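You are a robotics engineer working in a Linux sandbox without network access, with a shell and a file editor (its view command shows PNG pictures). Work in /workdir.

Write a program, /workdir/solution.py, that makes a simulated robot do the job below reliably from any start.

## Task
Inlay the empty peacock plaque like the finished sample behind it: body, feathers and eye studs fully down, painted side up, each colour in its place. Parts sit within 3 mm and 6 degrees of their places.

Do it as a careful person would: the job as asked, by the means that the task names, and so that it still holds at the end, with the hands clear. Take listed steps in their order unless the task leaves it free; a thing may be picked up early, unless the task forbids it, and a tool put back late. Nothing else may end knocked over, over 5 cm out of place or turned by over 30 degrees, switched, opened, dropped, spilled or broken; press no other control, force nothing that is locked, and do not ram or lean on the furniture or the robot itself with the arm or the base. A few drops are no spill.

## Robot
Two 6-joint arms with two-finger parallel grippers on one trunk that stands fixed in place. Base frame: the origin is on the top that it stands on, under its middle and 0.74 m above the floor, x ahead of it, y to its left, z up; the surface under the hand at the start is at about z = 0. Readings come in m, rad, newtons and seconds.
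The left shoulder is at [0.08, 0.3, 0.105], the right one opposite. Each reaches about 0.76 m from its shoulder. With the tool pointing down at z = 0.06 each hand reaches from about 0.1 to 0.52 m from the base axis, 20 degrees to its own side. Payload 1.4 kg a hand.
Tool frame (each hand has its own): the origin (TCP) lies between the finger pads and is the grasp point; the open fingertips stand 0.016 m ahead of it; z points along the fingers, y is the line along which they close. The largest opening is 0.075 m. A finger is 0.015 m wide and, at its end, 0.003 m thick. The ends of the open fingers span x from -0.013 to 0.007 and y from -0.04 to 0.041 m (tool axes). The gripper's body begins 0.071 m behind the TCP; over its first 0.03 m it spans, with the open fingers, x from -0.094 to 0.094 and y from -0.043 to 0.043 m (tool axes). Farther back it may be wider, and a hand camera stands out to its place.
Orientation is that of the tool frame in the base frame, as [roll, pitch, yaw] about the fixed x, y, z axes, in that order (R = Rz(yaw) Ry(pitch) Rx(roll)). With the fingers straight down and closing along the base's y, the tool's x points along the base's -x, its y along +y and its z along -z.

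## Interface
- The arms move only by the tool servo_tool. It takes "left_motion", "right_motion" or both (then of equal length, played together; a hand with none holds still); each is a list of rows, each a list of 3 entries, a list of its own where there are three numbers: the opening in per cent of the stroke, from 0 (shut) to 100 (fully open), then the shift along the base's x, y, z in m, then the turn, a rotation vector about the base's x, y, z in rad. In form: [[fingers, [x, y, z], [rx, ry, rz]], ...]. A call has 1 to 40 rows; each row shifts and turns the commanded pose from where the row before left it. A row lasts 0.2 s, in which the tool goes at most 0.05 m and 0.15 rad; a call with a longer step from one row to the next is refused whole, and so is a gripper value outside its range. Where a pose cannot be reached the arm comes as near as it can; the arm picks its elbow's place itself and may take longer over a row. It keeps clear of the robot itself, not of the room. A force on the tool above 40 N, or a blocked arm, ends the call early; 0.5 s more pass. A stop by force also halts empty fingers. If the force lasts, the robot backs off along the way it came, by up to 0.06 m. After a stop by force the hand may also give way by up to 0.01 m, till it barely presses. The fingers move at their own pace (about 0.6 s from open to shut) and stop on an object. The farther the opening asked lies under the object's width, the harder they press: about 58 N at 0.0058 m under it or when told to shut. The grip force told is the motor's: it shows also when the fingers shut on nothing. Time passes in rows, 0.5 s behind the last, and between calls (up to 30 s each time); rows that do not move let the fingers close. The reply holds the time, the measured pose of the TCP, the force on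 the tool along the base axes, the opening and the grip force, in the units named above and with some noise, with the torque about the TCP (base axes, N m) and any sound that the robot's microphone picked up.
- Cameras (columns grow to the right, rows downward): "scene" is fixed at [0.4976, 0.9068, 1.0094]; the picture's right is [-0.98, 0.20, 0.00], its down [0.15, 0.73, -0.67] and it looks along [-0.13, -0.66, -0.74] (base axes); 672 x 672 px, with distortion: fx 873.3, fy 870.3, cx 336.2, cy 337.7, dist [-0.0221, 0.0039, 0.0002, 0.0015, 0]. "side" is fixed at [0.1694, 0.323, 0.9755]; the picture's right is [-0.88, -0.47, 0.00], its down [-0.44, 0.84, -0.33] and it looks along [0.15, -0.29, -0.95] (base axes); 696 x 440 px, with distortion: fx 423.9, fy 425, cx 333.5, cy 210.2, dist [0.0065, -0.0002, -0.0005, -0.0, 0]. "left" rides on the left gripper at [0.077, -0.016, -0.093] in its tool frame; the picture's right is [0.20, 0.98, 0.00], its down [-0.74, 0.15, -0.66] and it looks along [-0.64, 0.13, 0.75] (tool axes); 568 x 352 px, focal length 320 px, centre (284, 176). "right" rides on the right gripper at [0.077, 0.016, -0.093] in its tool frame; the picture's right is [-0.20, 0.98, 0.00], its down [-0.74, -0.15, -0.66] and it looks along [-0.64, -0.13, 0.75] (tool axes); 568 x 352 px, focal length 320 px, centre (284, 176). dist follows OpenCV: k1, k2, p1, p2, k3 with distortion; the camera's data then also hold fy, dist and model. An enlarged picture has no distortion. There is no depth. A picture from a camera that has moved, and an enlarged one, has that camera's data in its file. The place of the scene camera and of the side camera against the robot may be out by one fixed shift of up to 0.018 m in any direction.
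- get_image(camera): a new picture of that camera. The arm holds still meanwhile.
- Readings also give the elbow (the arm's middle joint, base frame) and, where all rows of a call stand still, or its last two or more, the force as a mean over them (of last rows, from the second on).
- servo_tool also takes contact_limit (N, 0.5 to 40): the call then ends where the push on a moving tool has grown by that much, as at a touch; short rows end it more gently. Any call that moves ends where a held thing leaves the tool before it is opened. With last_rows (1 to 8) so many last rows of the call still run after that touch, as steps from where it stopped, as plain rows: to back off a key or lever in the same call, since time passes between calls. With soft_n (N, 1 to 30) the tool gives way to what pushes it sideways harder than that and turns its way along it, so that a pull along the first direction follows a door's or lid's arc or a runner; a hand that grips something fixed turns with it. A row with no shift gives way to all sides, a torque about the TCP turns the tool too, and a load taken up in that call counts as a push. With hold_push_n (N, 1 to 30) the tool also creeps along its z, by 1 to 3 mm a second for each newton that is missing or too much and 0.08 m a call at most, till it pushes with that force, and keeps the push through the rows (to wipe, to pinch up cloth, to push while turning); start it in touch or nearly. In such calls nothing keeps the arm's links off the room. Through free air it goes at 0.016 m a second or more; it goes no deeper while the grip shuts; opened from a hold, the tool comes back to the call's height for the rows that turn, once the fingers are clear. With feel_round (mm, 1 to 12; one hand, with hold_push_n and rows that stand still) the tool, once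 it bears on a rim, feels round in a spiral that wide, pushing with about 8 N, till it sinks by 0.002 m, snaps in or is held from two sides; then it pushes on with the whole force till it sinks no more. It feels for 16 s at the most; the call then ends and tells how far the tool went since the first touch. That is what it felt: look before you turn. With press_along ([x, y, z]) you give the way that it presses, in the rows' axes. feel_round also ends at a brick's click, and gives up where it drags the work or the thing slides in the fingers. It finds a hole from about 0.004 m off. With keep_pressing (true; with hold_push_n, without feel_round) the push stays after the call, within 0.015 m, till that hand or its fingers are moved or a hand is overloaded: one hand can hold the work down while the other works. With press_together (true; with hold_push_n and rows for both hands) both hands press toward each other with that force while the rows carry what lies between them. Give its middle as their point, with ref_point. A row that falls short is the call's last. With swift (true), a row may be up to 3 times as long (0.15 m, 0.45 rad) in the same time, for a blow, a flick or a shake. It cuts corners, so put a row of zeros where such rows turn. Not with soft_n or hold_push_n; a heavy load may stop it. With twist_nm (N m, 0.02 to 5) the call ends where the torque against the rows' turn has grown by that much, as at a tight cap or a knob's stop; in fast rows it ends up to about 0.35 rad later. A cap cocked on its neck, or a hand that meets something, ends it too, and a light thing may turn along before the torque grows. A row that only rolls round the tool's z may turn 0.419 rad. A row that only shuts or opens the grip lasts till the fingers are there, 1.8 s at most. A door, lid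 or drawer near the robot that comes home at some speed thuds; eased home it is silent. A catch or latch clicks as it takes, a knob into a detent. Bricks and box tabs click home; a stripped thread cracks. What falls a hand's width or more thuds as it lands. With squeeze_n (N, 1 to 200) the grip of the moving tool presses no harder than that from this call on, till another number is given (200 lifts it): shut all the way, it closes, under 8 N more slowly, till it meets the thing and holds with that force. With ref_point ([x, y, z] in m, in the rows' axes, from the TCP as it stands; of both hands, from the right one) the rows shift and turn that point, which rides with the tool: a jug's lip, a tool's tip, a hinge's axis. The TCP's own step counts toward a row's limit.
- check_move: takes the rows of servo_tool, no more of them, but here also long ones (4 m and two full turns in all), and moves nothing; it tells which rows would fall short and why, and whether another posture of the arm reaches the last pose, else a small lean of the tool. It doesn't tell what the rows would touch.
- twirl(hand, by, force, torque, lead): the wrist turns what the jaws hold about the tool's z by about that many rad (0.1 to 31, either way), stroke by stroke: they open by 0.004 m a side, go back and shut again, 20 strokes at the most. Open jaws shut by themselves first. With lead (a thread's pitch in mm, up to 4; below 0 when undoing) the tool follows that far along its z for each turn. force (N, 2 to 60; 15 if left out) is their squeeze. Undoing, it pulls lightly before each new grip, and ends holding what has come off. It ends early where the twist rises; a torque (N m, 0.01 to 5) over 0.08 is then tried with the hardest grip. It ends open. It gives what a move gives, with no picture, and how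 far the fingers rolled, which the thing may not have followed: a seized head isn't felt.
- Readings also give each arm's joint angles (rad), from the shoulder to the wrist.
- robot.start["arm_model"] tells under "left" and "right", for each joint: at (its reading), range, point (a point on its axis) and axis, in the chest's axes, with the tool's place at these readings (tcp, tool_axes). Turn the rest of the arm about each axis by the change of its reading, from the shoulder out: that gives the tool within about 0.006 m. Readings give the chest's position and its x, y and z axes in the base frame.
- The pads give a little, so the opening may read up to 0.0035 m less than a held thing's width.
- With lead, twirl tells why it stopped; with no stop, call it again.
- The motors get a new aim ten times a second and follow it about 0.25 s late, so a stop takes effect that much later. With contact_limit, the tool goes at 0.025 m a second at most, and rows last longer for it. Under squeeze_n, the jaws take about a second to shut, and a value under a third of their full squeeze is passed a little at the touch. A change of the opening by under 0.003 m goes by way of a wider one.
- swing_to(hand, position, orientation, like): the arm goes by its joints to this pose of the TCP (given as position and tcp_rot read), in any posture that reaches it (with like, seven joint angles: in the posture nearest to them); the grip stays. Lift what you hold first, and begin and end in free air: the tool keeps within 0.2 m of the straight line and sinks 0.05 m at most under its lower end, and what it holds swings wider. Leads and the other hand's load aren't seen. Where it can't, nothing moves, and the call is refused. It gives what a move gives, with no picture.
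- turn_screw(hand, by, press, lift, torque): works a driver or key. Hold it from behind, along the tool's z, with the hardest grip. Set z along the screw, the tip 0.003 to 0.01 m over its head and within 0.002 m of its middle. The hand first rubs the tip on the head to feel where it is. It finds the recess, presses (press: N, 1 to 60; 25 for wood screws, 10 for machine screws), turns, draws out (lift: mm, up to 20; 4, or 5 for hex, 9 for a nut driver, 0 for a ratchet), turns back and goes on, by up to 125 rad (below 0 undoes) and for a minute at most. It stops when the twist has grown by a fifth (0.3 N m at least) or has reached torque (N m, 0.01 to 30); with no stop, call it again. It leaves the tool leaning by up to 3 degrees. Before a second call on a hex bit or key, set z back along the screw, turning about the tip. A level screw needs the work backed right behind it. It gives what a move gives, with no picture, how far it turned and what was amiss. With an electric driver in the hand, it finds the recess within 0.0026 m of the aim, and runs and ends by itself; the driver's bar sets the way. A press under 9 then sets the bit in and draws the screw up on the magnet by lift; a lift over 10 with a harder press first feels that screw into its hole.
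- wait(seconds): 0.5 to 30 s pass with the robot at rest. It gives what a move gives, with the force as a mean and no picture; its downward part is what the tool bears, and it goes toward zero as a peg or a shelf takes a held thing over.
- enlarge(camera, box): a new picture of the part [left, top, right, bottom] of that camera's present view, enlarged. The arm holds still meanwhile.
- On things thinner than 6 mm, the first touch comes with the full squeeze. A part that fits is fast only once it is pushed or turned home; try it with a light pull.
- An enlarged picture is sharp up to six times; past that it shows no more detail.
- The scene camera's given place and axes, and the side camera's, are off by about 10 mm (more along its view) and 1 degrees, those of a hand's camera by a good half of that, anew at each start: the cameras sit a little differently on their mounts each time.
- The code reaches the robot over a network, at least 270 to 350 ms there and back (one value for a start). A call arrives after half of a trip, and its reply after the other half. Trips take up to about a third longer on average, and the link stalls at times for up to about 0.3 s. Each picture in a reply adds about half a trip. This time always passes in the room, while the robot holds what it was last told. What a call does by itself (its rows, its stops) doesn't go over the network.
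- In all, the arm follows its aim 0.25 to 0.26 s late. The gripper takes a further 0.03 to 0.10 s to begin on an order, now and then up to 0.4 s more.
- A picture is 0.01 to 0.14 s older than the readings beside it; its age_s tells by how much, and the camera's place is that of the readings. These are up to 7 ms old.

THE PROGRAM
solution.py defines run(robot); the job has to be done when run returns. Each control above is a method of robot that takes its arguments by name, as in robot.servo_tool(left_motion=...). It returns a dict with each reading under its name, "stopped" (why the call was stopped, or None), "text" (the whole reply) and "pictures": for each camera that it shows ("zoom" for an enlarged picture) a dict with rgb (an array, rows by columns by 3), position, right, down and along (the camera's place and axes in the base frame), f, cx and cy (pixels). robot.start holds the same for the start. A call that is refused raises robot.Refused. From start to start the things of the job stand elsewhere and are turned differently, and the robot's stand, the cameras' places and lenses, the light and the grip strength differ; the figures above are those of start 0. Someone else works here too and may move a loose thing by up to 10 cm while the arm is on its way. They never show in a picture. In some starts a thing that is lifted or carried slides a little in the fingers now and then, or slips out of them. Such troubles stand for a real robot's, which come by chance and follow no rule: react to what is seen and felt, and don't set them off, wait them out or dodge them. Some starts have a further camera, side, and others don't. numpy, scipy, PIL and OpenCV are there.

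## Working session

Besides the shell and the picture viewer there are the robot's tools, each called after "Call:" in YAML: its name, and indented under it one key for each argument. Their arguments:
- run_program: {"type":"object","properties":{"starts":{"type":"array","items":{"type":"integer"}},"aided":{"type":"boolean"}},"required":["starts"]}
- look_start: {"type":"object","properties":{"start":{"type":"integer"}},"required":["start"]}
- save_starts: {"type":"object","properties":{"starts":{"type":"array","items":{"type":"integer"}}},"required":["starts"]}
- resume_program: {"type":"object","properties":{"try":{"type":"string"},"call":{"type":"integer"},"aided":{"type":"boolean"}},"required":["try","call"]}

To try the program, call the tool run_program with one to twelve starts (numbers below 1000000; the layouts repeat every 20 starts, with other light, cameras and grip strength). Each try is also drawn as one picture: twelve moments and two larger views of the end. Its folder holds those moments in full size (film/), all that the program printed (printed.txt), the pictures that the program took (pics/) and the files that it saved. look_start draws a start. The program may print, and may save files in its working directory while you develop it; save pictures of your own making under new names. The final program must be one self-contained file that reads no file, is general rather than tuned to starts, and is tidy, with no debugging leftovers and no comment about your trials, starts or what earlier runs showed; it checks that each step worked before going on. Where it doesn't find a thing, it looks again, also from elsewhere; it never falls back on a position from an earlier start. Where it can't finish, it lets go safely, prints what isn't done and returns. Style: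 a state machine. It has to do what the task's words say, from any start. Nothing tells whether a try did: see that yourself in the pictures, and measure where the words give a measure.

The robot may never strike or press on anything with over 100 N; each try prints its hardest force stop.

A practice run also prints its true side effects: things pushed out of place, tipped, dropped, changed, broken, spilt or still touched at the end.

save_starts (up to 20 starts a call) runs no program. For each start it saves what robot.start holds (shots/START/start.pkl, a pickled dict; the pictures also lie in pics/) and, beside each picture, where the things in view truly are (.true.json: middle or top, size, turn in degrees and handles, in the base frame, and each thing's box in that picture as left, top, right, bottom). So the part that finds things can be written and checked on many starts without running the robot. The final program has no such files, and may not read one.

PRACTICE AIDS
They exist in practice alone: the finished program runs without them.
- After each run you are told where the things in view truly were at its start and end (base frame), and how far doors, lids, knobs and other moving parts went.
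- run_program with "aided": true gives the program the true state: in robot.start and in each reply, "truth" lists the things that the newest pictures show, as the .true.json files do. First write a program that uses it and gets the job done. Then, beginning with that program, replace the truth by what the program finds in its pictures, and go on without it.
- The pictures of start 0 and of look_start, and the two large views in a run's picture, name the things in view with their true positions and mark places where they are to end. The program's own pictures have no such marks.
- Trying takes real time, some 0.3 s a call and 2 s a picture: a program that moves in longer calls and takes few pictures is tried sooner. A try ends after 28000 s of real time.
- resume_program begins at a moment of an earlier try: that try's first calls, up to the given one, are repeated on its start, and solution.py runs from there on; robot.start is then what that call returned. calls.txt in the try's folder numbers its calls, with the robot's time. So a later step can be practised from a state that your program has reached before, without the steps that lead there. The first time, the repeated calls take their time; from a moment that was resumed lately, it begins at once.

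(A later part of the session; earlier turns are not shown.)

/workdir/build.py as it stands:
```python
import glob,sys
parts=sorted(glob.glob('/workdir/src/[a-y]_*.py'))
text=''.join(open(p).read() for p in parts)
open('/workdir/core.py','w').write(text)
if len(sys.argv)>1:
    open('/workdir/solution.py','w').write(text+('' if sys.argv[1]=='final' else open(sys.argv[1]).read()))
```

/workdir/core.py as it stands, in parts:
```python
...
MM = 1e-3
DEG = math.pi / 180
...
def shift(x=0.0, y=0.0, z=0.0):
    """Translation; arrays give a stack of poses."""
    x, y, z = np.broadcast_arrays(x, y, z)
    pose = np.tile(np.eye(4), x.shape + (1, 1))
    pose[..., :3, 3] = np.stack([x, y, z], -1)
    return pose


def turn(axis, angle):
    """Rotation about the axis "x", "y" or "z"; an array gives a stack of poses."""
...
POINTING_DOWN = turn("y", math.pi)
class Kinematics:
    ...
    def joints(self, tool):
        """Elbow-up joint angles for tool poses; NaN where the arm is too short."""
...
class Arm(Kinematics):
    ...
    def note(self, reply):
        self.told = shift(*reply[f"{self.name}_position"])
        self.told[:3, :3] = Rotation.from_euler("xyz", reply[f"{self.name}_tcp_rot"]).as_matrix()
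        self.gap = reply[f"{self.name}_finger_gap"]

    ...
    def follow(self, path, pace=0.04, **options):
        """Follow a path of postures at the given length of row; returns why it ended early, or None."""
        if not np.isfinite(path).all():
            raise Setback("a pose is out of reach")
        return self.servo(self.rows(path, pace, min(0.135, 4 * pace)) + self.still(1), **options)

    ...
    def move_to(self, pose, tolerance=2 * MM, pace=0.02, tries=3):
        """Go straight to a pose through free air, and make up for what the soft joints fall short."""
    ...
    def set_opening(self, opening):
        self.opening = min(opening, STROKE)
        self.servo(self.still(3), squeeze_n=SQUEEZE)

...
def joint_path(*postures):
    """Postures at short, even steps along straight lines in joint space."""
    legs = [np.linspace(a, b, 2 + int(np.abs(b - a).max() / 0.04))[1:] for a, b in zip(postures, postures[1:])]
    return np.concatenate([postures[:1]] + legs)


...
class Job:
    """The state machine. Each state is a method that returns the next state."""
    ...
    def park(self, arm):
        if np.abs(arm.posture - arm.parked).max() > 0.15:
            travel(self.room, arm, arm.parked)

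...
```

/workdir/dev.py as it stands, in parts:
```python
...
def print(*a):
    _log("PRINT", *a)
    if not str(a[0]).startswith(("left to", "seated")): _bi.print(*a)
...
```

```bash
cd /workdir; ls runs; sed -n 1,400p runs/007*/dev.txt | grep -v "det " | sed 's/{.joints allow.*//' | sed -n 95,200p | cut -c1-220
```

```text
002_start2
003_start2
003_start3
003_start5
003_start7
004_start5
005_start12
006_start0
007_start3
008_start25
008_start3
[  72  198.2  211]   look r x1.0 q [ 11.  22.  -1. -59.  39. -89.]
[  73  202.5  215]   servo r 8 g100 [ -17.3 -287.6   -2.5] [-38.5 -17.4 -27.2] -> [ 480.7 -354.8  183.3] F [ 1.9 -1.3  0.9] gap 75.1 0N   {"right joints allow a turn about the tool's z of": [1.047, -3.142]}
[  74  202.5  216]   look r x1.0 q [-17.  -0.  16. -61.  13. -59.]
[  74  202.5  217] STATE CHOOSE missing {'orange': 1} known 12
[  74  202.5  219] STATE APPROACH body blue at [ 585.  -133.3   -2.3   -0.1    0.     1.8] stage right tilt 42 cost 6.3 goal [154.3 136.4   0.    0.    0.   60. ]
[  75  209.9  225]   servo r 15 g80 [103.  245.2 -95. ] [-49.8 -13.1  87.2] -> [ 583.7 -113.1   89.9] F [-2.8 -1.4 -0.9] gap 59.9 0N   {"right joints allow a turn about the tool's z of": [2.269, -1.745]}
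[  76  209.9  227]   look r x1.0 q [ 17.  35. -15. -63.  13.  16.]
[  76  209.9  227]     fit approach blue [ 584.6 -132.5   -2.8   -0.4   -0.4    1.6] moved [ 0.3  0.1 -0.2 -0.1 -0.1 -0. ] s0.85 n131
[  76  209.9  227] STATE GRIP 
[  77  212.5  229]   servo r 3 g80 [ -0.2   4.6 -37. ] [-0.8  0.1 -0. ] -> [ 585.  -109.2   55.5] F [0.6 0.4 2.4] gap 59.9 0N   {"right joints allow a turn about the tool's z of": [2.269, -1.745]}
[  78  213.7  230]   servo r 2 g80 [-1.5  0.7 -2.6] [ 0.   0.  -0.1] -> [ 582.7 -107.9   50.7] F [0.3 0.1 0.2] gap 59.9 0N   {"right joints allow a turn about the tool's z of": [2.269, -1.745]}
[  79  215.0  231]   servo r 2 g80 [ 0.8 -0.6  2.2] [ 0.2 -0.1 -0.2] -> [ 582.8 -108.3   50.8] F [ 0.4 -0.9 -1.2] gap 59.9 0N   {"right joints allow a turn about the tool's z of": [2.269, -1.745]}
[  80  216.8  233]   servo r 3 g80 [  0.9  -0.2 -17.9] [ 0.2 -0.1 -0.2] -> [ 584.2 -107.7   37.7] F [ 0.  -1.1  0.6] gap 59.9 0N {'contact_limit': 15}  {"right joints allow a turn about the tool's z of": [2.269, -1.745]}
[  81  218.0  234]   servo r 2 g80 [-0.5 -0.8 -4.8] [-0.   0.3 -0.2] -> [ 583.6 -108.7   32.4] F [ 0.2 -0.8  1.5] gap 59.9 0N   {"right joints allow a turn about the tool's z of": [2.269, -1.745]}
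[  82  220.1  236]   servo r 3 g0 [0. 0. 0.] [0. 0. 0.] -> [ 583.2 -108.6   31.1] F [-2.8 -1.1 -0.4] gap 45.7 28N {'squeeze_n': 30.0}  {"right joints allow a turn about the tool's z of": [2.269, -1.745]}
[  83  221.7  238]   servo r 4 g0 [-0.2 -0.1 20. ] [ 0. -0. -0.] -> [ 581.8 -109.8   40.6] F [-0.9 -0.1 -0.8] gap 45.7 28N   {"right joints allow a turn about the tool's z of": [2.269, -1.745]}
[  84  223.1  240]   servo r 3 g0 [ 1.2  1.1 10.5] [ 0.2 -0.8  0.1] -> [ 582.9 -107.9   53.6] F [ 6.1  1.6 -0.3] gap 45.7 28N   {"right joints allow a turn about the tool's z of": [2.269, -1.745]}
[  84  223.1  240] STATE CARRY 
[  85  225.8  244]   servo r 7 g0 [ -1.2  -0.4 100.4] [ 0. -0. -0.] -> [ 582.  -109.3  159.4] F [-2.3 -1.3 -0.9] gap 45.7 28N   {"right joints allow a turn about the tool's z of": [2.269, -1.745]}
[  86  227.2  245]   servo r 2 g0 [-0.3  1.  -5.4] [-0.2  0.9  0.1] -> [ 582.1 -108.7  156.7] F [-2.   0.4 -0.5] gap 45.7 28N   {"right joints allow a turn about the tool's z of": [2.269, -1.745]}
[  87  234.0  255]   servo r 30 g0 [-443.6  253.4   -3.6] [-10.4  -7.5  58.4] -> [141.7 146.8 154.6] F [-0.2 -0.7  0.1] gap 45.7 28N   {"right joints allow a turn about the tool's z of": [2.269, -1.745]}
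[  88  237.4  260]   servo r 13 g0 [  -2.9   -0.7 -112.6] [0.1 0.3 0.3] -> [138.3 144.7  39.1] F [0.5 2.9 0.7] gap 45.7 28N   {"right joints allow a turn about the tool's z of": [2.269, -1.745]}
[  89  238.7  262]   servo r 2 g0 [0.5 1.4 2.9] [ 0.2 -0.2 -0. ] -> [138.1 145.1  39.6] F [ 0.1 -1.7 -0.7] gap 45.7 28N   {"right joints allow a turn about the tool's z of": [2.269, -1.745]}
[  90  240.1  263]   servo r 2 g0 [0.7 1.  2.4] [ 0.3 -0.2 -0. ] -> [138.1 145.7  40.7] F [ 0.3 -0.3 -1.4] gap 45.7 28N   {"right joints allow a turn about the tool's z of": [2.269, -1.745]}
[  90  240.1  263] STATE SET_DOWN 
[  91  240.1  265]   look r x1.0 q [ 77.  17.  24. -83.  12.  15.]
[  91  240.1  265]     fit sight_held blue [153.4 134.9   8.6  -0.3   0.8  60.1] moved [-0.4 -0.4  0.9  0.2  0.5  0.1] s0.81 n95
[  92  241.8  266]   servo r 2 g0 [ 0.3  0.9 -3.5] [ 0.7 -0.5 -0.1] -> [138.9 148.   40.9] F [-0.2  0.2  1. ] gap 45.7 28N   {"right joints allow a turn about the tool's z of": [2.269, -1.745]}
[  93  243.0  268]   servo r 2 g0 [-0.5 -1.4 -3.7] [-0.1 -0.  -0. ] -> [138.3 147.3  38.2] F [ 0.5 -0.1  0.6] gap 45.7 28N   {"right joints allow a turn about the tool's z of": [2.269, -1.745]}
[  94  244.7  269]   servo r 4 g0 [ 0.   0.1 -8. ] [0. 0. 0.] -> [138.8 150.6  36.6] F [1.  0.  2.9] gap 45.7 28N {'contact_limit': 6}  {"right joints allow a turn about the tool's z of": [2.269, -1.745]}
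[  95  246.9  271]   servo r 3 g69 [0. 0. 0.] [0. 0. 0.] -> [138.6 146.8  30.2] F [ 0.2 -1.7  0.3] gap 51.7 0N {'squeeze_n': 30.0}  {"right joints allow a turn about the tool's z of": [2.269, -1.745]}
[  96  248.5  274]   servo r 4 g69 [-0.1 -0.2 20. ] [-0.  0.  0.] -> [138.5 145.3  43.1] F [ 0.5 -0.2 -0.1] gap 51.7 0N   {"right joints allow a turn about the tool's z of": [2.269, -1.745]}
[  97  249.8  275]   servo r 2 g69 [0.  1.3 7.1] [ 0.7 -0.2 -0. ] -> [137.9 146.6  50.6] F [ 1.   0.9 -0.1] gap 51.7 0N   {"right joints allow a turn about the tool's z of": [2.269, -1.745]}
[  98  251.3  276]   servo r 3 g69 [-0.1 -0.4 35.1] [ 0.  0. -0.] -> [138.5 147.   86.8] F [ 0.9 -0.4 -1.7] gap 51.7 0N   {"right joints allow a turn about the tool's z of": [2.269, -1.745]}
[  98  251.3  276] STATE CHOOSE missing {'orange': 1} known 12
[  98  251.3  276] STATE APPROACH body blue at [155.  141.    4.3   1.1  -1.1  60.1] seat right tilt 8 cost 0.3 goal [295.7  74.6  20.    0.    0.   -1.9]
[  99  253.9  278]   servo r 8 g80 [-0.4  6.5  3.5] [-33.    8.  -32.9] -> [138.5 153.8  93.9] F [-0.9 -9.  -3.7] gap 59.8 0N   {"right joints allow a turn about the tool's z of": [1.745, -2.443]}
[ 100  253.9  279]   look r x1.0 q [ 80.  43. -39. -17.  -4. -18.]
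[ 100  253.9  281]     fit approach blue [155.4 140.1   3.1   0.6   0.   60.3] moved [-0.1  0.1  0.2  0.2  0.   0. ] s0.89 n177
[ 100  253.9  281] STATE GRIP 
[ 101  257.7  284]   servo r 3 g80 [  0.4  -0.3 -39.9] [-1.6  0.5  0.2] -> [137.3 153.8  54.8] F [1.2 5.4 1. ] gap 59.8 0N   {"right joints allow a turn about the tool's z of": [1.745, -2.443]}
[ 102  259.0  285]   servo r 2 g80 [ 1.6 -0.3 -0.8] [-0.   0.3  0.1] -> [137.9 153.3  54.2] F [-0.4  5.3  0.6] gap 59.8 0N   {"right joints allow a turn about the tool's z of": [1.745, -2.443]}
[ 103  260.9  286]   servo r 4 g80 [  1.    0.5 -20.2] [ 0.2  0.  -0.2] -> [139.4 154.2  35.3] F [-1.2  1.3  1.2] gap 59.8 0N {'contact_limit': 15}  {"right joints allow a turn about the tool's z of": [1.745, -2.443]}
[ 104  263.2  289]   servo r 3 g0 [0. 0. 0.] [0. 0. 0.] -> [139.6 153.6  32.1] F [-0.8 -0.8  0.6] gap 43.2 28N {'squeeze_n': 30.0}  {"right joints allow a turn about the tool's z of": [1.745, -2.443]}
[ 105  264.9  291]   servo r 4 g0 [-0.  -0.3 20. ] [ 0. -0.  0.] -> [139.4 151.7  48. ] F [ 0.  -0.2 -0.8] gap 43.2 29N   {"right joints allow a turn about the tool's z of": [1.745, -2.443]}
[ 105  264.9  291] STATE CARRY 
[ 106  266.3  292]   servo r 3 g0 [-0.1 -0.4 26.9] [ 0. -0. -0.] -> [139.5 152.2  78.6] F [-2.1 -5.3 -3. ] gap 43.2 29N   {"right joints allow a turn about the tool's z of": [1.745, -2.443]}
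[ 107  269.6  296]   servo r 12 g0 [146.2 -59.3  -3.9] [  1.6   1.1 -62. ] -> [284.8  94.5  72.4] F [-0.2  1.3 -0.2] gap 43.2 29N   {"right joints allow a turn about the tool's z of": [1.047, -3.142]}
[ 108  270.9  297]   servo r 2 g0 [ 1.  -1.5 -6.7] [-0.2 -0.1 -0.4] -> [285.2  92.5  67.7] F [-2.9 -4.6 -0.1] gap 43.2 29N   {"right joints allow a turn about the tool's z of": [1.047, -3.142]}
[ 109  272.1  298]   servo r 2 g0 [ 0.6  0.5 -2. ] [ 0.3 -0.1  0.2] -> [286.1  93.4  66.5] F [0.8 1.  0.5] gap 43.2 28N   {"right joints allow a turn about the tool's z of": [1.047, -3.142]}
[ 109  272.1  298] STATE ALIGN 
[ 110  272.1  299]   look r x1.0 q [ 59.  41. -29. -19.  -9. -58.]
[ 110  272.1  299]     fit sight_held blue [295.9  74.5  37.8  -0.4  -0.   -1.9] moved [ 0.4 -0.3  0.3 -0.4  0.   0. ] s0.90 n145
[ 110  272.1  299]     fit sight_seat cream [323.5  71.8  28.6   0.1   0.5  -1.9] moved [-0.1 -1.9  0.6  0.1  0.5 -0. ] s1.00 n446
[ 111  274.2  301]   servo r 3 g0 [ 0.1 -2.  -6.5] [0.5 0.6 0. ] -> [287.3  91.   57.5] F [1.2 2.4 0.3] gap 43.2 29N   {"right joints allow a turn about the tool's z of": [1.047, -3.142]}
[ 112  275.4  303]   servo r 2 g0 [-1.1  0.4  2.5] [0.2 0.2 0.2] -> [286.3  90.9  59.8] F [0.8 2.1 0.2] gap 43.2 29N   {"right joints allow a turn about the tool's z of": [1.047, -3.142]}
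[ 113  276.7  304]   servo r 2 g0 [-0.1  0.5  0.2] [-0.1  0.1  0.2] -> [286.5  90.8  59.9] F [ 2.1  1.9 -0.1] gap 43.2 28N   {"right joints allow a turn about the tool's z of": [1.047, -3.142]}
[ 114  276.7  305]   look r x1.0 q [ 58.  40. -26. -22.  -8. -58.]
[ 114  276.7  305]     fit sight_held blue [296.2  72.2  30.9   0.3   0.2  -2. ] moved [ 0.3  0.  -0.3  0.1 -0.1 -0. ] s0.83 n134
[ 114  276.7  305]     fit sight_seat cream [323.1  72.4  28.9   0.2   0.5  -1.8] moved [-0.6 -1.3  0.9  0.2  0.5  0.1] s1.00 n436
[ 115  278.7  307]   servo r 2 g0 [-1.   1.1  0.6] [-0.1  0.4  0.2] -> [285.1  91.4  61.7] F [ 0.1 -1.7 -0.5] gap 43.2 29N   {"right joints allow a turn about the tool's z of": [1.047, -3.142]}
[ 116  279.9  307]   servo r 2 g0 [ 0.4  0.5 -1.2] [-0.2  0.2 -0.2] -> [285.4  92.6  63.1] F [-2.6 -2.7 -0.6] gap 43.2 29N   {"right joints allow a turn about the tool's z of": [1.047, -3.142]}
[ 117  281.1  309]   servo r 2 g0 [ 0.1 -0.7 -2.6] [-0.3 -0.2 -0.2] -> [285.7  92.8  62. ] F [-0.5 -0.6 -0.7] gap 43.2 29N   {"right joints allow a turn about the tool's z of": [1.047, -3.142]}
[ 118  281.1  310]   look r x1.0 q [ 58.  41. -28. -20.  -7. -58.]
[ 118  281.1  310]     fit sight_held blue [295.3  74.2  33.6   0.3   1.   -2. ] moved [-0.2 -0.   0.2 -0.1  0.1  0. ] s0.89 n145
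[ 118  281.1  310]     fit sight_seat cream [323.2  72.3  28.5   0.1   0.6  -1.8] moved [-0.4 -1.4  0.5  0.1  0.6  0. ] s1.00 n448
[ 119  283.1  311]   servo r 2 g0 [-0.1 -0.9 -2.2] [-0.1 -0.4  0.2] -> [285.1  91.9  56.7] F [1.1 1.5 0.5] gap 43.2 28N   {"right joints allow a turn about the tool's z of": [1.047, -3.142]}
[ 120  284.3  312]   servo r 2 g0 [ 0.5 -0.   3.1] [ 0.4 -0.3  0.2] -> [285.2  91.5  58. ] F [3.8 6.7 0.8] gap 43.2 29N   {"right joints allow a turn about the tool's z of": [1.047, -3.142]}
[ 121  285.6  314]   servo r 2 g0 [0.4 0.4 1.8] [ 0.4 -0.  -0.1] -> [286.2  91.6  60. ] F [ 0.3  0.4 -0.2] gap 43.2 28N   {"right joints allow a turn about the tool's z of": [1.047, -3.142]}
[ 122  285.6  315]   look r x1.0 q [ 58.  40. -26. -21.  -8. -58.]
[ 122  285.6  315]     fit sight_held blue [295.9  72.8  31.6   0.2   0.2  -1.9] moved [ 0.1 -0.  -0.1 -0.  -0.   0. ] s0.85 n138
[ 122  285.6  315]     fit sight_seat cream [322.8  72.1  28.9   0.1   0.5  -1.7] moved [-0.8 -1.7  0.9  0.1  0.5  0.2] s1.00 n440
[ 123  287.5  316]   servo r 2 g0 [-0.9  0.   0. ] [-0.1  0.3  0.2] -> [285.4  91.5  60.3] F [-1.7 -1.8 -0.2] gap 43.2 29N   {"right joints allow a turn about the tool's z of": [1.047, -3.142]}
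[ 124  288.7  317]   servo r 2 g0 [-0.1  0.1 -0.3] [-0.2 -0.  -0.2] -> [285.2  92.4  63.3] F [1.8 4.8 0.6] gap 43.2 28N   {"right joints allow a turn about the tool's z of": [1.047, -3.142]}
[ 125  290.0  318]   servo r 2 g0 [ 0.1 -0.8 -3.3] [-0.3  0.  -0.4] -> [285.3  90.7  58.1] F [-1.3 -3.9 -0.9] gap 43.2 29N   {"right joints allow a turn about the tool's z of": [1.047, -3.142]}
[ 126  290.0  320]   look r x1.0 q [ 58.  41. -26. -21.  -8. -58.]
[ 126  290.0  320]     fit sight_held blue [295.   72.1  29.6   0.1   0.4  -1.8] moved [-0.   0.  -0.   0.2 -0.   0. ] s0.83 n134
[ 126  290.0  320]     fit sight_seat cream [322.6  72.3  28.7   0.1   0.5  -1.7] moved [-1.  -1.4  0.7  0.1  0.5  0.2] s1.00 n437
[ 127  292.0  321]   servo r 2 g0 [-0.4  1.   1.8] [-0.   0.1  0.1] -> [285.3  91.8  61.1] F [-1.1 -2.5 -0.5] gap 43.2 29N   {"right joints allow a turn about the tool's z of": [1.047, -3.142]}
[ 128  293.2  322]   servo r 2 g0 [-0.4 -0.1 -1.2] [-0.1  0.4  0.1] -> [285.3  91.7  60.3] F [-0.6 -1.7 -0.3] gap 43.2 29N   {"right joints allow a turn about the tool's z of": [1.047, -3.142]}
[ 129  294.5  323]   servo r 2 g0 [-0.4  0.  -0.4] [-0.2 -0.1  0.2] -> [284.9  91.7  59.5] F [-1.  -2.  -0.3] gap 43.2 28N   {"right joints allow a turn about the tool's z of": [1.047, -3.142]}
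[ 130  294.5  324]   look r x1.0 q [ 58.  41. -27. -21.  -8. -58.]
[ 130  294.5  324]     fit sight_held blue [294.7  72.7  30.8  -0.3   0.7  -1.8] moved [ 0.  -0.   0.  -0.1 -0.  -0. ] s0.83 n135
[ 130  294.5  324]     fit sight_seat cream [322.4  72.4  28.4   0.1   0.5  -1.6] moved [-1.3 -1.4  0.4  0.1  0.5  0.3] s1.00 n438
[ 131  296.4  326]   servo r 2 g0 [-0.4  0.3  0.5] [ 0.4 -0.1  0.2] -> [284.4  91.7  57.2] F [-3.3 -6.8 -2.4] gap 43.2 29N   {"right joints allow a turn about the tool's z of": [1.047, -3.142]}
[ 132  297.7  327]   servo r 2 g0 [0.1 0.3 2.8] [ 0.4 -0.1 -0. ] -> [284.6  92.9  59.8] F [-0.9 -2.1  0.1] gap 43.2 29N   {"right joints allow a turn about the tool's z of": [1.047, -3.142]}
[ 133  298.9  329]   servo r 2 g0 [-0.1 -0.9  0.2] [-0.2 -0.1 -0. ] -> [285.1  91.6  59.4] F [1.7 1.6 0.4] gap 43.2 29N   {"right joints allow a turn about the tool's z of": [1.047, -3.142]}
[ 134  298.9  330]   look r x1.0 q [ 58.  41. -27. -21.  -8. -58.]
[ 134  298.9  330]     fit sight_held blue [294.8  72.9  30.7   0.2   0.7  -1.8] moved [ 0.  0. -0.  0. -0. -0.] s0.82 n133
[ 134  298.9  330]     fit sight_seat cream [323.   72.2  28.6   0.2   0.5  -1.7] moved [-0.7 -1.5  0.6  0.2  0.6  0.2] s1.00 n439
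[ 134  298.9  330] STATE INSERT 
[ 135  301.7  333]   servo r 6 g0 [ 0.1  0.1 -9.6] [ 0. -0. -0.] -> [284.8  92.1  52.5] F [3.3 6.3 1.7] gap 43.2 28N {'contact_limit': 10}  {"right joints allow a turn about the tool's z of": [1.047, -3.142]}
[ 135  301.7  333] PRINT left to go 0.0026200482275556426
[ 135  301.7  333] STATE RELEASE 
[ 136  303.3  334]   servo r 3 g69 [0. 0. 0.] [0. 0. 0.] -> [284.8  92.   52.1] F [-0.1 -0.7  0.6] gap 52.2 0N {'squeeze_n': 30.0}  {"right joints allow a turn about the tool's z of": [1.047, -3.142]}
[ 137  305.0  336]   servo r 4 g69 [-0.1 -0.2 20. ] [ 0. -0. -0.] -> [284.1  90.5  68.5] F [-0.2  0.2 -0.3] gap 52.2 0N   {"right joints allow a turn about the tool's z of": [1.047, -3.142]}
[ 138  306.4  337]   servo r 3 g69 [-0.3 -0.4 35. ] [-0. -0. -0.] -> [284.5  90.6 109.5] F [-4.1 -8.5 -3.7] gap 52.2 0N   {"right joints allow a turn about the tool's z of": [1.047, -3.142]}
[ 139  307.7  338]   servo r 2 g69 [-0.7 -0.5 -6. ] [-0.3  0.3 -0.1] -> [284.2  90.2 103.6] F [0.9 2.3 1.1] gap 52.2 0N   {"right joints allow a turn about the tool's z of": [1.047, -3.142]}
[ 139  307.7  338] STATE CHECK 
[ 140  307.7  339]   look r x1.0 q [ 58.  41. -38. -11.  -8. -58.]
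[ 140  307.7  339]     fit sight_seat cream [322.2  72.2  28.4   0.1   0.6  -1.6] moved [-1.4 -1.5  0.4  0.1  0.6  0.2] s1.00 n550
[ 140  307.7  339]     fit check blue [294.1  72.9  20.5   0.5   0.9  -1.3] moved [-0.1 -0.1 -0.2  0.4  0.4  0.3] s0.79 n122
[ 140  307.7  339] PRINT seated [-0.1 -0.1 -0.2  6.6  6.6  5.4] 0.7870967741935484
[ 140  307.7  339] STATE CHOOSE missing {'orange': 1} known 12
[ 140  307.7  339] STATE APPROACH feather 6 purple at [ 339.4 -225.2    2.5   -0.4   -0.4  -74.7] seat right tilt 0 cost 0.1 goal [339.7 -38.4  20.    0.    0.  -81.9]
[ 141  312.5  342]   servo r 15 g75 [  61.4 -299.9  -15.4] [-16.2   7.1 105.9] -> [ 345.1 -208.    85.6] F [1.8 1.6 0.7] gap 56.2 0N   {"right joints allow a turn about the tool's z of": [3.665, -0.524]}
```

View /workdir/start0/pics/000_scene.png

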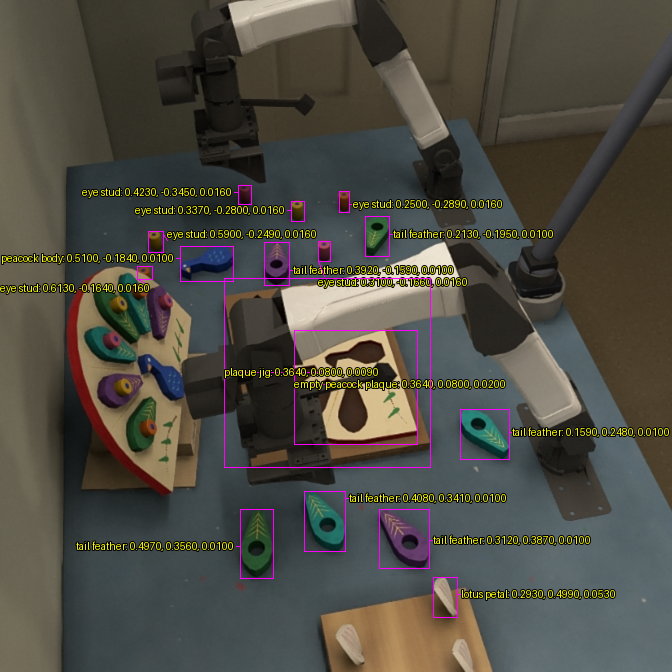

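```bash
cd /workdir && cat exp1.py; cat runs/007*/calls.txt | sed -n 128,140p | cut -c1-200; ls runs/007*; cat runs/007*/dev.txt | sed 's/{.right joints.*//; s/{.left joints.*//' | grep -A3 "STATE INSERT" | cut -c1-200
```

```text
import pickle
def run(robot):
    job=Job(robot); arm=job.arms[0]; job.park(job.arms[1]); job.park(arm)
    goal=shift(0.40,0.12,0.14)@turn('z',0.3)@POINTING_DOWN
    arm.follow(joint_path(arm.posture,arm.joints(goal))[1:]); arm.follow(arm.line_to(shift(0,0,-0.06)@goal))
    rng=np.random.default_rng(0); cum=np.zeros(6); out=[]
    def go(tag,steps,**k):
        nonlocal cum
        steps=np.array(steps,float); cum=cum+steps.sum(0)
        o=robot.servo_tool(left_motion=[[100,s[:3].tolist(),s[3:].tolist()] for s in steps],**k); arm.note(o)
        out.append((tag,cum.copy(),arm.told.copy(),o['t'],o['left_contact_force'],o['stopped']))
    Z=np.zeros(6)
    for i in range(14): go('hold',[Z])
    def target(): return np.r_[rng.uniform(-.002,.002,2),0,0,0,rng.uniform(-.01,.01)]-cum*[1,1,0,1,1,1]
    dz=lambda z:np.array([0,0,z,0,0,0.])
    for i in range(10):
        go('plain',[target(),Z]); go('plain+down',[dz(-.002)]*4); go('up',[dz(.008),Z])
        go('long',[target()]+[Z]*10)
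        A=np.array([.003,.003,.004,.015,.015,.02]); pts=[A,-A*.8,A*.6,-A*.4,A*.2,Z,Z]; t=target()
        go('dither',[t]+list(np.diff([Z]+pts,axis=0))); go('dither+down',[dz(-.002)]*4); go('up',[dz(.008),Z])
        go('merged',[target()]+[dz(-.002)]*5); go('up',[dz(.01),Z])
        go('fast',[target()+dz(-.01)]); go('up',[dz(.01),Z])
    pickle.dump(out,open('exp.pkl','wb'))
128 293.2 s servo_tool
129 294.5 s servo_tool
130 294.9 s get_image
131 296.4 s servo_tool
132 297.7 s servo_tool
133 298.9 s servo_tool
134 299.3 s get_image
135 301.7 s servo_tool
136 303.3 s servo_tool
137 305.0 s servo_tool
138 306.4 s servo_tool
139 307.7 s servo_tool
140 308.1 s get_image
calls.txt
dev.txt
film
film.png
ov
pics
printed.txt
solution.py
[ 134  298.9  330] STATE INSERT 
[ 135  301.7  333]   servo r 6 g0 [ 0.1  0.1 -9.6] [ 0. -0. -0.] -> [284.8  92.1  52.5] F [3.3 6.3 1.7] gap 43.2 28N {'contact_limit': 10}  
[ 135  301.7  333] PRINT left to go 0.0026200482275556426
[ 135  301.7  333] STATE RELEASE 
--
[ 161  340.3  371] STATE INSERT 
[ 162  343.4  374]   servo r 7 g0 [  0.1   0.1 -11.1] [0. 0. 0.] -> [335.7 -21.7  48.8] F [ 0.2 -1.   0.7] gap 40.0 29N {'contact_limit': 10}  
[ 162  343.4  374] PRINT left to go 0.0007558660022836811
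[ 162  343.4  374] STATE RELEASE 
--
[ 218  431.1  476] STATE INSERT 
[ 219  433.4  478]   servo l 7 g0 [ -0.    0.  -10.7] [-0. -0.  0.] -> [392.3   4.2  46.7] F [-1.9  1.1 -0.5] gap 40.1 29N {'contact_limit': 10} stopped in row 7 (left hand): the force on the tool cha
[ 219  433.4  478] PRINT left to go 0.0038773236486582385
[ 219  433.4  478] STATE RELEASE 
--
[ 257  486.7  546] STATE INSERT 
[ 258  489.6  549]   servo l 7 g0 [ -0.    0.  -11.2] [ 0. -0.  0.] -> [336.5 191.2  44.3] F [-0.2 -0.6 -0.2] gap 40.1 29N {'contact_limit': 10}  
[ 258  489.6  549] PRINT left to go 0.0025026160517986618
[ 258  489.6  549] STATE RELEASE 
--
[ 308  553.5  630] STATE INSERT 
[ 309  556.5  633]   servo l 7 g0 [ -0.    0.  -10.5] [ 0. -0.  0.] -> [391.2 164.3  46.9] F [-0.3  0.   0.4] gap 40.1 28N {'contact_limit': 10}  
[ 309  556.5  633] PRINT left to go 0.0030843091659887023
[ 309  556.5  633] STATE RELEASE 
--
[ 363  626.8  721] STATE INSERT 
[ 364  629.1  724]   servo l 7 g0 [ -0.    0.  -11.5] [ 0. -0. -0.] -> [424.  114.4  48.7] F [ 1.1 -0.4  0.7] gap 40.1 28N {'contact_limit': 10}  
[ 364  629.1  724] PRINT left to go 0.004725791598116312
[ 365  630.5  726]   servo l 3 g0 [-0.3  0.3  6.8] [ 0.1  0.3 -0. ] -> [423.7 114.7  52.7] F [-1.4 -0.5 -0.4] gap 40.1 28N   
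--
[ 380  646.6  751] STATE INSERT 
[ 381  649.7  754]   servo l 8 g0 [ -0.    0.  -12.2] [ 0. -0.  0.] -> [424.6 115.3  48.2] F [ 0.5 -0.8  1.1] gap 40.1 28N {'contact_limit': 10}  
[ 381  649.7  754] PRINT left to go 0.0021033441330466415
[ 381  649.7  754] STATE RELEASE 
--
[ 413  696.0  807] STATE INSERT 
[ 414  698.7  810]   servo l 7 g0 [ -0.    0.  -10.7] [-0. -0. -0.] -> [424.7  54.   45.3] F [-0.7 -0.1 -0.6] gap 40.1 28N {'contact_limit': 10} stopped in row 6 (left hand): the force on the tool cha
[ 414  698.7  810] PRINT left to go 0.0031800813462727583
[ 414  698.7  810] STATE RELEASE 
```

```bash
cd /workdir && cat > exp2.py <<'EOF'
def run(robot):
    job=Job(robot); arm=job.arms[0]; job.park(job.arms[1]); job.park(arm)
    L=open('exp.txt','w'); np.set_printoptions(precision=1,suppress=True)
    goal=shift(0.285,0.17,0.14)@turn('z',0.3)@POINTING_DOWN
    arm.follow(joint_path(arm.posture,arm.joints(goal))[1:]); arm.set_opening(0); arm.move_to(shift(0,0,-0.07)@goal)
    cum=arm.told[:3,3].copy()
    def go(tag,steps,**k):
        nonlocal cum
        steps=np.array(steps,float)*MM; cum=cum+steps.sum(0)
        o=robot.servo_tool(left_motion=[[0,s.tolist(),[0,0,0]] for s in steps],**k); arm.note(o)
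        odd={a:b for a,b in o.items() if not a.startswith(("left","right","chest")) and a not in("t","text","pictures","stopped")}
        print(f"{tag:10s} t{o['t']:.1f} n{len(steps)} sum{steps.sum(0)*1e3} cmd{cum*1e3} at{np.array(o['left_position'])*1e3} rot{np.array(o['left_tcp_rot'])/DEG} F{np.array(o['left_contact_force'])}",k or'',o['stopped'] or'',odd or '',file=L,flush=True)
        return o
    Z=[0,0,0]; d=lambda z:[0,0,z]
    go('still',[Z]*3)
    o=go('touch',[d(-2)]*25,contact_limit=6); print(o['text'],file=L)
    for i in range(3): go('still',[Z]*3)
    top=arm.told[2,3]; cum=arm.told[:3,3].copy()
    go('up',[d(5)]*2+[Z]*3); go('still',[Z]*5)
    go('down',[d(-2)]*5)
    for i in range(5): go('down',[d(-2)]); go('still',[Z]*3)
    for i in range(3): go('still',[Z]*10)
    go('side',[[1,0,0]]*3); go('side',[[-1,0,0]]*3);go('side',[[0,1,0]]*3); go('side',[[0,-1,0]]*3)
    go('up',[d(5)]*4+[Z]); go('still',[Z]*5); go('still',[Z]*5)
    go('down',[d(-2)]*5)
    o=go('push',[Z]*6,hold_push_n=4); print(o['text'],file=L)
    go('push',[Z]*6,hold_push_n=4)
    for s in ([1,0,0],[-1,0,0],[0,1,0],[0,-1,0]): go('pushside',[s]*3,hold_push_n=4)
    go('push',[Z]*8,hold_push_n=12); go('still',[Z]*5)
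    go('up',[d(5)]*2+[Z]*3); go('still',[Z]*5)
    go('down',[d(-2)]*4)
    o=go('feel',[Z]*4,hold_push_n=6,feel_round=3); print(o['text'],file=L)
    go('still',[Z]*5)
    go('up',[d(5)]*2+[Z]*3); go('still',[Z]*5)
    for i in range(3):
        go('touch',[d(-2)]*12,contact_limit=8); go('still',[Z]*3); go('up',[d(5)]*2+[Z]*3); go('still',[Z]*3)
    go('up',[d(20)]*3)
EOF
python3 build.py exp2.py
```

```text
(no output)
```

Call:
run_program:
  starts: [0]

```text
start 0: the program ran to its end; ended at 134 s after 62 calls; force stops 0; side effects: none; picture: runs/009_start0/film.png
truly, at the start (base frame, m): peacock body middle [0.51, -0.184, 0.01], turned -79.0 degrees; tail feather middle [0.497, 0.356, 0.01], turned -11.0 degrees; eye stud middle [0.613, -0.164, 0.016], turned -127.0 degrees; tail feather middle [0.392, -0.159, 0.01], turned -10.0 degrees; eye stud middle [0.337, -0.28, 0.016], turned -71.0 degrees; tail feather middle [0.159, 0.248, 0.01], turned -153.0 degrees; eye stud middle [0.31, -0.166, 0.016], turned -117.0 degrees; tail feather middle [0.213, -0.195, 0.01], turned 154.0 degrees; eye stud middle [0.59, -0.249, 0.016], turned -97.0 degrees; tail feather middle [0.408, 0.341, 0.01], turned 17.0 degrees; eye stud middle [0.25, -0.289, 0.016], turned -54.0 degrees; tail feather middle [0.312, 0.387, 0.01], turned 25.0 degrees; eye stud middle [0.423, -0.345, 0.016], turned -126.0 degrees; lotus petal middle [0.293, 0.499, 0.053], turned -90.0 degrees; empty peacock plaque middle [0.364, 0.08, 0.02], turned -90.0 degrees; plaque jig middle [0.364, 0.08, 0.009], turned -90.0 degrees
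truly, at the end (base frame, m): peacock body middle [0.51, -0.184, 0.01], turned -79.0 degrees; tail feather middle [0.497, 0.356, 0.01], turned -11.0 degrees; eye stud middle [0.613, -0.164, 0.016], turned -127.0 degrees; tail feather middle [0.392, -0.159, 0.01], turned -10.0 degrees; eye stud middle [0.337, -0.28, 0.016], turned -71.0 degrees; tail feather middle [0.159, 0.248, 0.01], turned -153.0 degrees; eye stud middle [0.31, -0.166, 0.016], turned -117.0 degrees; tail feather middle [0.213, -0.195, 0.01], turned 154.0 degrees; eye stud middle [0.59, -0.249, 0.016], turned -97.0 degrees; tail feather middle [0.408, 0.341, 0.01], turned 17.0 degrees; eye stud middle [0.25, -0.289, 0.016], turned -54.0 degrees; tail feather middle [0.312, 0.387, 0.01], turned 25.0 degrees; eye stud middle [0.423, -0.345, 0.016], turned -126.0 degrees; empty peacock plaque middle [0.363, 0.079, 0.02], turned -90.0 degrees; plaque jig middle [0.364, 0.08, 0.009], turned -90.0 degrees; lotus petal middle [0.293, 0.499, 0.053], turned -90.0 degrees
```

```bash
cd /workdir && cat runs/009_start0/exp.txt | sed "s/left_joint angles.*//; s/^right.*//; s/^chest.*//" | grep -v '^$' | cut -c1-420
```

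```text
still      t16.0 n3 sum[0. 0. 0.] cmd[285.7 170.   71.4] at[285.6 170.   71.4] rot[ 179.8    0.3 -162.4] F[0.5 0.1 1. ]   
touch      t20.5 n25 sum[  0.   0. -50.] cmd[285.7 170.   21.4] at[285.1 169.4  44.1] rot[ 179.8    0.4 -162.5] F[2.  0.3 1.9] {'contact_limit': 6} stopped in row 18 (left hand): the force on the tool changed by as much as was asked; the commanded pose now lies on the row's line, as far along as the tool got {'stopped in row 18 (left hand)': "the force on the tool changed by as much as was asked; the commanded pose n
t: 20.5
left_position: [0.2851, 0.1694, 0.0441]
left_tcp_rot: [3.138, 0.007, -2.836]
left_contact_force: [2.0, 0.3, 1.9]
left_moment: [-0.02, 0.0, -0.02]
left_finger_gap: 0.0
left_finger_force: 32.9
left_elbow: [0.108, 0.2789, 0.3671]
left joints allow a turn about the tool's z of: [2.967, -1.222]
stopped in row 18 (left hand): the force on the tool changed by as much as was asked; the commanded pose now lies on the row's line, as far along as the tool got
still      t22.0 n3 sum[0. 0. 0.] cmd[285.7 170.   21.4] at[285.2 169.6  44.1] rot[ 180.     0.3 -162.8] F[1.  0.1 1.4]   
still      t23.5 n3 sum[0. 0. 0.] cmd[285.7 170.   21.4] at[285.2 169.6  44.1] rot[ 180.     0.3 -162.8] F[ 1.5 -0.3  1.6]   
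still      t25.0 n3 sum[0. 0. 0.] cmd[285.7 170.   21.4] at[285.2 169.6  44.1] rot[ 180.     0.3 -162.8] F[ 1.  -0.4  1.4]   
up         t26.9 n5 sum[ 0.  0. 10.] cmd[285.2 169.6  54.1] at[283.6 170.6  51.1] rot[ 179.7    0.  -162.8] F[-1.  -0.8 -0.6]   
still      t28.8 n5 sum[0. 0. 0.] cmd[285.2 169.6  54.1] at[283.6 170.6  51.1] rot[ 179.7    0.  -162.8] F[ 0.   0.4 -0.2]   
down       t30.7 n5 sum[  0.   0. -10.] cmd[285.2 169.6  44.1] at[284.  169.5  44.7] rot[ 179.8    0.3 -162.9] F[-1.2  1.1  0.4]   
down       t31.8 n1 sum[ 0.  0. -2.] cmd[285.2 169.6  42.1] at[284.4 169.5  43.8] rot[ 179.9    0.2 -162.9] F[0.4 0.3 1.8]   
still      t33.3 n3 sum[0. 0. 0.] cmd[285.2 169.6  42.1] at[284.4 169.5  43.8] rot[ 179.8    0.2 -162.9] F[-0.7  0.   2. ]   
down       t34.4 n1 sum[ 0.  0. -2.] cmd[285.2 169.6  40.1] at[284.6 169.3  43.6] rot[ 179.9    0.3 -162.9] F[1.6 0.2 2.9]   
still      t36.0 n3 sum[0. 0. 0.] cmd[285.2 169.6  40.1] at[284.6 169.3  43.6] rot[ 179.9    0.3 -162.9] F[1.6 0.8 2.9]   
down       t37.1 n1 sum[ 0.  0. -2.] cmd[285.2 169.6  38.1] at[285.1 169.9  43.4] rot[ 179.9    0.3 -162.8] F[ 1.7 -0.8  6. ]   
still      t38.6 n3 sum[0. 0. 0.] cmd[285.2 169.6  38.1] at[284.7 169.4  43.5] rot[ 179.9    0.3 -162.9] F[ 0.7 -0.5  4.1]   
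down       t39.8 n1 sum[ 0.  0. -2.] cmd[285.2 169.6  36.1] at[284.8 169.1  43.1] rot[ 179.9    0.3 -162.9] F[ 1.2 -0.8  6.3]   
still      t41.2 n3 sum[0. 0. 0.] cmd[285.2 169.6  36.1] at[284.8 169.1  43.1] rot[ 179.9    0.3 -162.9] F[1.4 0.7 6.1]   
down       t42.3 n1 sum[ 0.  0. -2.] cmd[285.2 169.6  34.1] at[284.7 169.   42.9] rot[ 180.     0.3 -162.9] F[ 2.2 -0.1  7.6]   
still      t43.8 n3 sum[0. 0. 0.] cmd[285.2 169.6  34.1] at[284.7 169.   42.9] rot[ 180.     0.3 -162.9] F[2.6 0.2 8. ]   
still      t46.7 n10 sum[0. 0. 0.] cmd[285.2 169.6  34.1] at[284.6 168.9  42.9] rot[ 180.     0.3 -162.9] F[1.9 0.6 7.9]   
still      t49.6 n10 sum[0. 0. 0.] cmd[285.2 169.6  34.1] at[284.5 168.9  42.9] rot[ 180.     0.3 -162.9] F[ 2.2 -0.3  8.1]   
still      t52.5 n10 sum[0. 0. 0.] cmd[285.2 169.6  34.1] at[284.5 168.8  42.9] rot[ 180.     0.3 -162.9] F[ 1.4 -0.6  7.9]   
side       t54.0 n3 sum[3. 0. 0.] cmd[288.2 169.6  34.1] at[284.7 169.2  42.6] rot[ 180.     0.2 -162.9] F[-0.7  1.   6.9]   
side       t55.5 n3 sum[-3.  0.  0.] cmd[285.2 169.6  34.1] at[284.6 169.1  42.8] rot[ 180.     0.2 -162.9] F[ 0.8 -0.1  7.7]   
side       t57.0 n3 sum[0. 3. 0.] cmd[285.2 172.6  34.1] at[285.  170.3  43. ] rot[-179.8    0.4 -162.8] F[ 1.4 -1.5  6.3]   
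side       t58.5 n3 sum[ 0. -3.  0.] cmd[285.2 169.6  34.1] at[284.3 169.1  43.1] rot[-179.8    0.4 -162.9] F[ 2.  -0.8  7.1]   
up         t60.4 n5 sum[ 0.  0. 20.] cmd[285.2 169.6  54.1] at[282.9 169.   50.9] rot[ 179.7   -0.3 -163. ] F[ 0.7  0.4 -0.1]   
still      t62.2 n5 sum[0. 0. 0.] cmd[285.2 169.6  54.1] at[283.1 169.1  50.9] rot[ 179.7   -0.3 -162.9] F[-0.1  0.6  0. ]   
still      t64.4 n5 sum[0. 0. 0.] cmd[285.2 169.6  54.1] at[283.1 169.1  51. ] rot[ 179.7   -0.3 -162.9] F[ 0.   0.8 -0.3]   
down       t66.3 n5 sum[  0.   0. -10.] cmd[285.2 169.6  44.1] at[285.2 168.4  45.4] rot[-179.9    0.2 -162.9] F[0.2 0.1 1.2]   
push       t68.4 n6 sum[0. 0. 0.] cmd[285.2 169.6  44.1] at[284.8 168.2  43.3] rot[-179.8    0.3 -162.9] F[ 1.3 -0.1  4.5] {'hold_push_n': 4}  
t: 68.4
left_position: [0.2848, 0.1682, 0.0433]
left_tcp_rot: [-3.138, 0.005, -2.843]
left_contact_force: [1.3, -0.1, 4.5]
left_mean force: [0.82, 0.19, 4.86]
left_moment: [0.06, 0.0, 0.0]
left_finger_gap: 0.0
left_finger_force: 33.7
left_elbow: [0.1079, 0.2782, 0.3669]
left joints allow a turn about the tool's z of: [2.967, -1.222]
push       t70.4 n6 sum[0. 0. 0.] cmd[285.2 169.6  44.1] at[284.7 168.1  43.2] rot[-179.8    0.3 -162.9] F[ 1.1 -0.5  6.3] {'hold_push_n': 4}  
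pushside   t71.9 n3 sum[3. 0. 0.] cmd[288.2 169.6  44.1] at[285.1 168.7  43. ] rot[-179.8    0.3 -162.8] F[-1.8  1.2  5.2] {'hold_push_n': 4}  
pushside   t73.4 n3 sum[-3.  0.  0.] cmd[285.2 169.6  44.1] at[284.8 168.   43.1] rot[-179.8    0.3 -162.9] F[1.6 0.1 7.1] {'hold_push_n': 4}  
pushside   t74.9 n3 sum[0. 3. 0.] cmd[285.2 172.6  44.1] at[285.3 169.4  43.3] rot[-179.5    0.4 -162.8] F[ 1.4 -1.2  7.2] {'hold_push_n': 4}  
pushside   t76.5 n3 sum[ 0. -3.  0.] cmd[285.2 169.6  44.1] at[284.9 168.3  43.4] rot[-179.5    0.4 -163. ] F[0.3 0.8 6.3] {'hold_push_n': 4}  
push       t79.0 n8 sum[0. 0. 0.] cmd[285.2 169.6  44.1] at[284.9 168.3  42.3] rot[-179.4    0.5 -163. ] F[ 1.1  1.5 11.8] {'hold_push_n': 12}  
still      t80.9 n5 sum[0. 0. 0.] cmd[285.2 169.6  44.1] at[284.9 168.3  42.3] rot[-179.4    0.5 -163. ] F[ 1.2 -0.7 12.7]   
up         t82.9 n5 sum[ 0.  0. 10.] cmd[285.2 169.6  54.1] at[284.7 168.4  43.1] rot[-179.4    0.5 -163. ] F[-0.1 -0.3  6.1]   
still      t85.0 n5 sum[0. 0. 0.] cmd[285.2 169.6  54.1] at[284.7 168.4  43.2] rot[-179.4    0.5 -163. ] F[0.1 0.9 6.2]   
down       t86.7 n4 sum[ 0.  0. -8.] cmd[285.2 169.6  46.1] at[284.7 167.9  42.5] rot[-179.4    0.5 -163. ] F[ 0.   1.7 11.3]   
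feel       t103.8 n4 sum[0. 0. 0.] cmd[285.2 169.6  46.1] at[285.  168.4  42.4] rot[-179.6   -0.8 -163.6] F[-2.2  3.   8.6] {'hold_push_n': 6, 'feel_round': 3}  {'the left tool went since the first touch': [0.0002, 0.0, 0.0002]}
t: 103.8
left_position: [0.285, 0.1684, 0.0424]
left_tcp_rot: [-3.134, -0.014, -2.855]
left_contact_force: [-2.2, 3.0, 8.6]
left_mean force: [0.0, 0.86, 8.43]
left_moment: [0.04, -0.01, 0.04]
left_finger_gap: 0.0
left_finger_force: 33.1
left_elbow: [0.112, 0.2769, 0.3669]
left joints allow a turn about the tool's z of: [2.967, -1.222]
the left tool went since the first touch: [0.0002, 0.0, 0.0002]
still      t105.7 n5 sum[0. 0. 0.] cmd[285.2 169.6  46.1] at[285.1 168.3  42.4] rot[-179.6   -0.8 -163.6] F[-1.5  1.1  7.4]   
up         t107.5 n5 sum[ 0.  0. 10.] cmd[285.2 169.6  56.1] at[284.9 168.4  43.5] rot[-179.7   -0.8 -163.3] F[-1.8  1.2  2.7]   
still      t109.4 n5 sum[0. 0. 0.] cmd[285.2 169.6  56.1] at[285.  168.4  43.5] rot[-179.7   -0.8 -163.3] F[-1.1  1.2  1.7]   
touch      t111.6 n12 sum[  0.   0. -24.] cmd[285.2 169.6  32.1] at[284.4 168.9  44. ] rot[-179.7   -1.  -163.3] F[-0.1  0.6  0.5] {'contact_limit': 8} stopped in row 6 (left hand): the force on the tool changed by as much as was asked; the commanded pose now lies on the row's line, as far along as the tool got {'stopped in row 6 (left hand)': "the force on the tool changed by as much as was asked; the commanded pose
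still      t113.1 n3 sum[0. 0. 0.] cmd[285.2 169.6  32.1] at[284.5 168.9  43.9] rot[-179.7   -0.9 -163.3] F[ 0.  -0.7  1.5]   
up         t115.0 n5 sum[ 0.  0. 10.] cmd[285.2 169.6  42.1] at[284.3 168.7  50.4] rot[-179.8   -1.1 -163.3] F[-0.2  0.3 -0.7]   
still      t116.5 n3 sum[0. 0. 0.] cmd[285.2 169.6  42.1] at[284.4 168.7  50.3] rot[-179.8   -1.1 -163.3] F[-0.2 -0.2 -0.5]   
touch      t119.5 n12 sum[  0.   0. -24.] cmd[285.2 169.6  18.1] at[286.  167.8  44.2] rot[-179.4   -0.6 -163.3] F[ 1.5 -0.2  1.3] {'contact_limit': 8} stopped in row 10 (left hand): the force on the tool changed by as much as was asked; the commanded pose now lies on the row's line, as far along as the tool got {'stopped in row 10 (left hand)': "the force on the tool changed by as much as was asked; the commanded po
still      t121.0 n3 sum[0. 0. 0.] cmd[285.2 169.6  18.1] at[285.8 168.   44.2] rot[-179.3   -0.6 -163.3] F[-1.1  0.1  0.7]   
up         t123.0 n5 sum[ 0.  0. 10.] cmd[285.2 169.6  28.1] at[284.2 168.8  50.8] rot[-179.8   -1.1 -163.3] F[ 0.3  0.1 -1.4]   
still      t124.5 n3 sum[0. 0. 0.] cmd[285.2 169.6  28.1] at[284.3 168.7  50.8] rot[-179.8   -1.1 -163.3] F[-0.2 -0.2 -1.2]   
touch      t127.5 n12 sum[  0.   0. -24.] cmd[285.2 169.6   4.1] at[285.3 168.9  44. ] rot[-179.5   -0.8 -163.2] F[-4.2  0.7 -0.6] {'contact_limit': 8} stopped in row 11 (left hand): the force on the tool changed by as much as was asked; the commanded pose now lies on the row's line, as far along as the tool got {'stopped in row 11 (left hand)': "the force on the tool changed by as much as was asked; the commanded po
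still      t129.1 n3 sum[0. 0. 0.] cmd[285.2 169.6   4.1] at[285.1 168.5  44.1] rot[-179.4   -0.7 -163.3] F[-0.3 -0.5  1.1]   
up         t131.0 n5 sum[ 0.  0. 10.] cmd[285.2 169.6  14.1] at[285.  168.5  51.1] rot[-179.7   -0.9 -163.3] F[ 0.1  0.2 -0.4]   
still      t132.5 n3 sum[0. 0. 0.] cmd[285.2 169.6  14.1] at[285.1 168.5  51.1] rot[-179.6   -0.9 -163.3] F[-0.8 -0.2 -1.8]   
up         t133.9 n3 sum[ 0.  0. 60.] cmd[285.2 169.6  74.1] at[284.9 169.1 110.7] rot[-179.8   -1.1 -163.2] F[-1.  -0.3 -1.1]   
```

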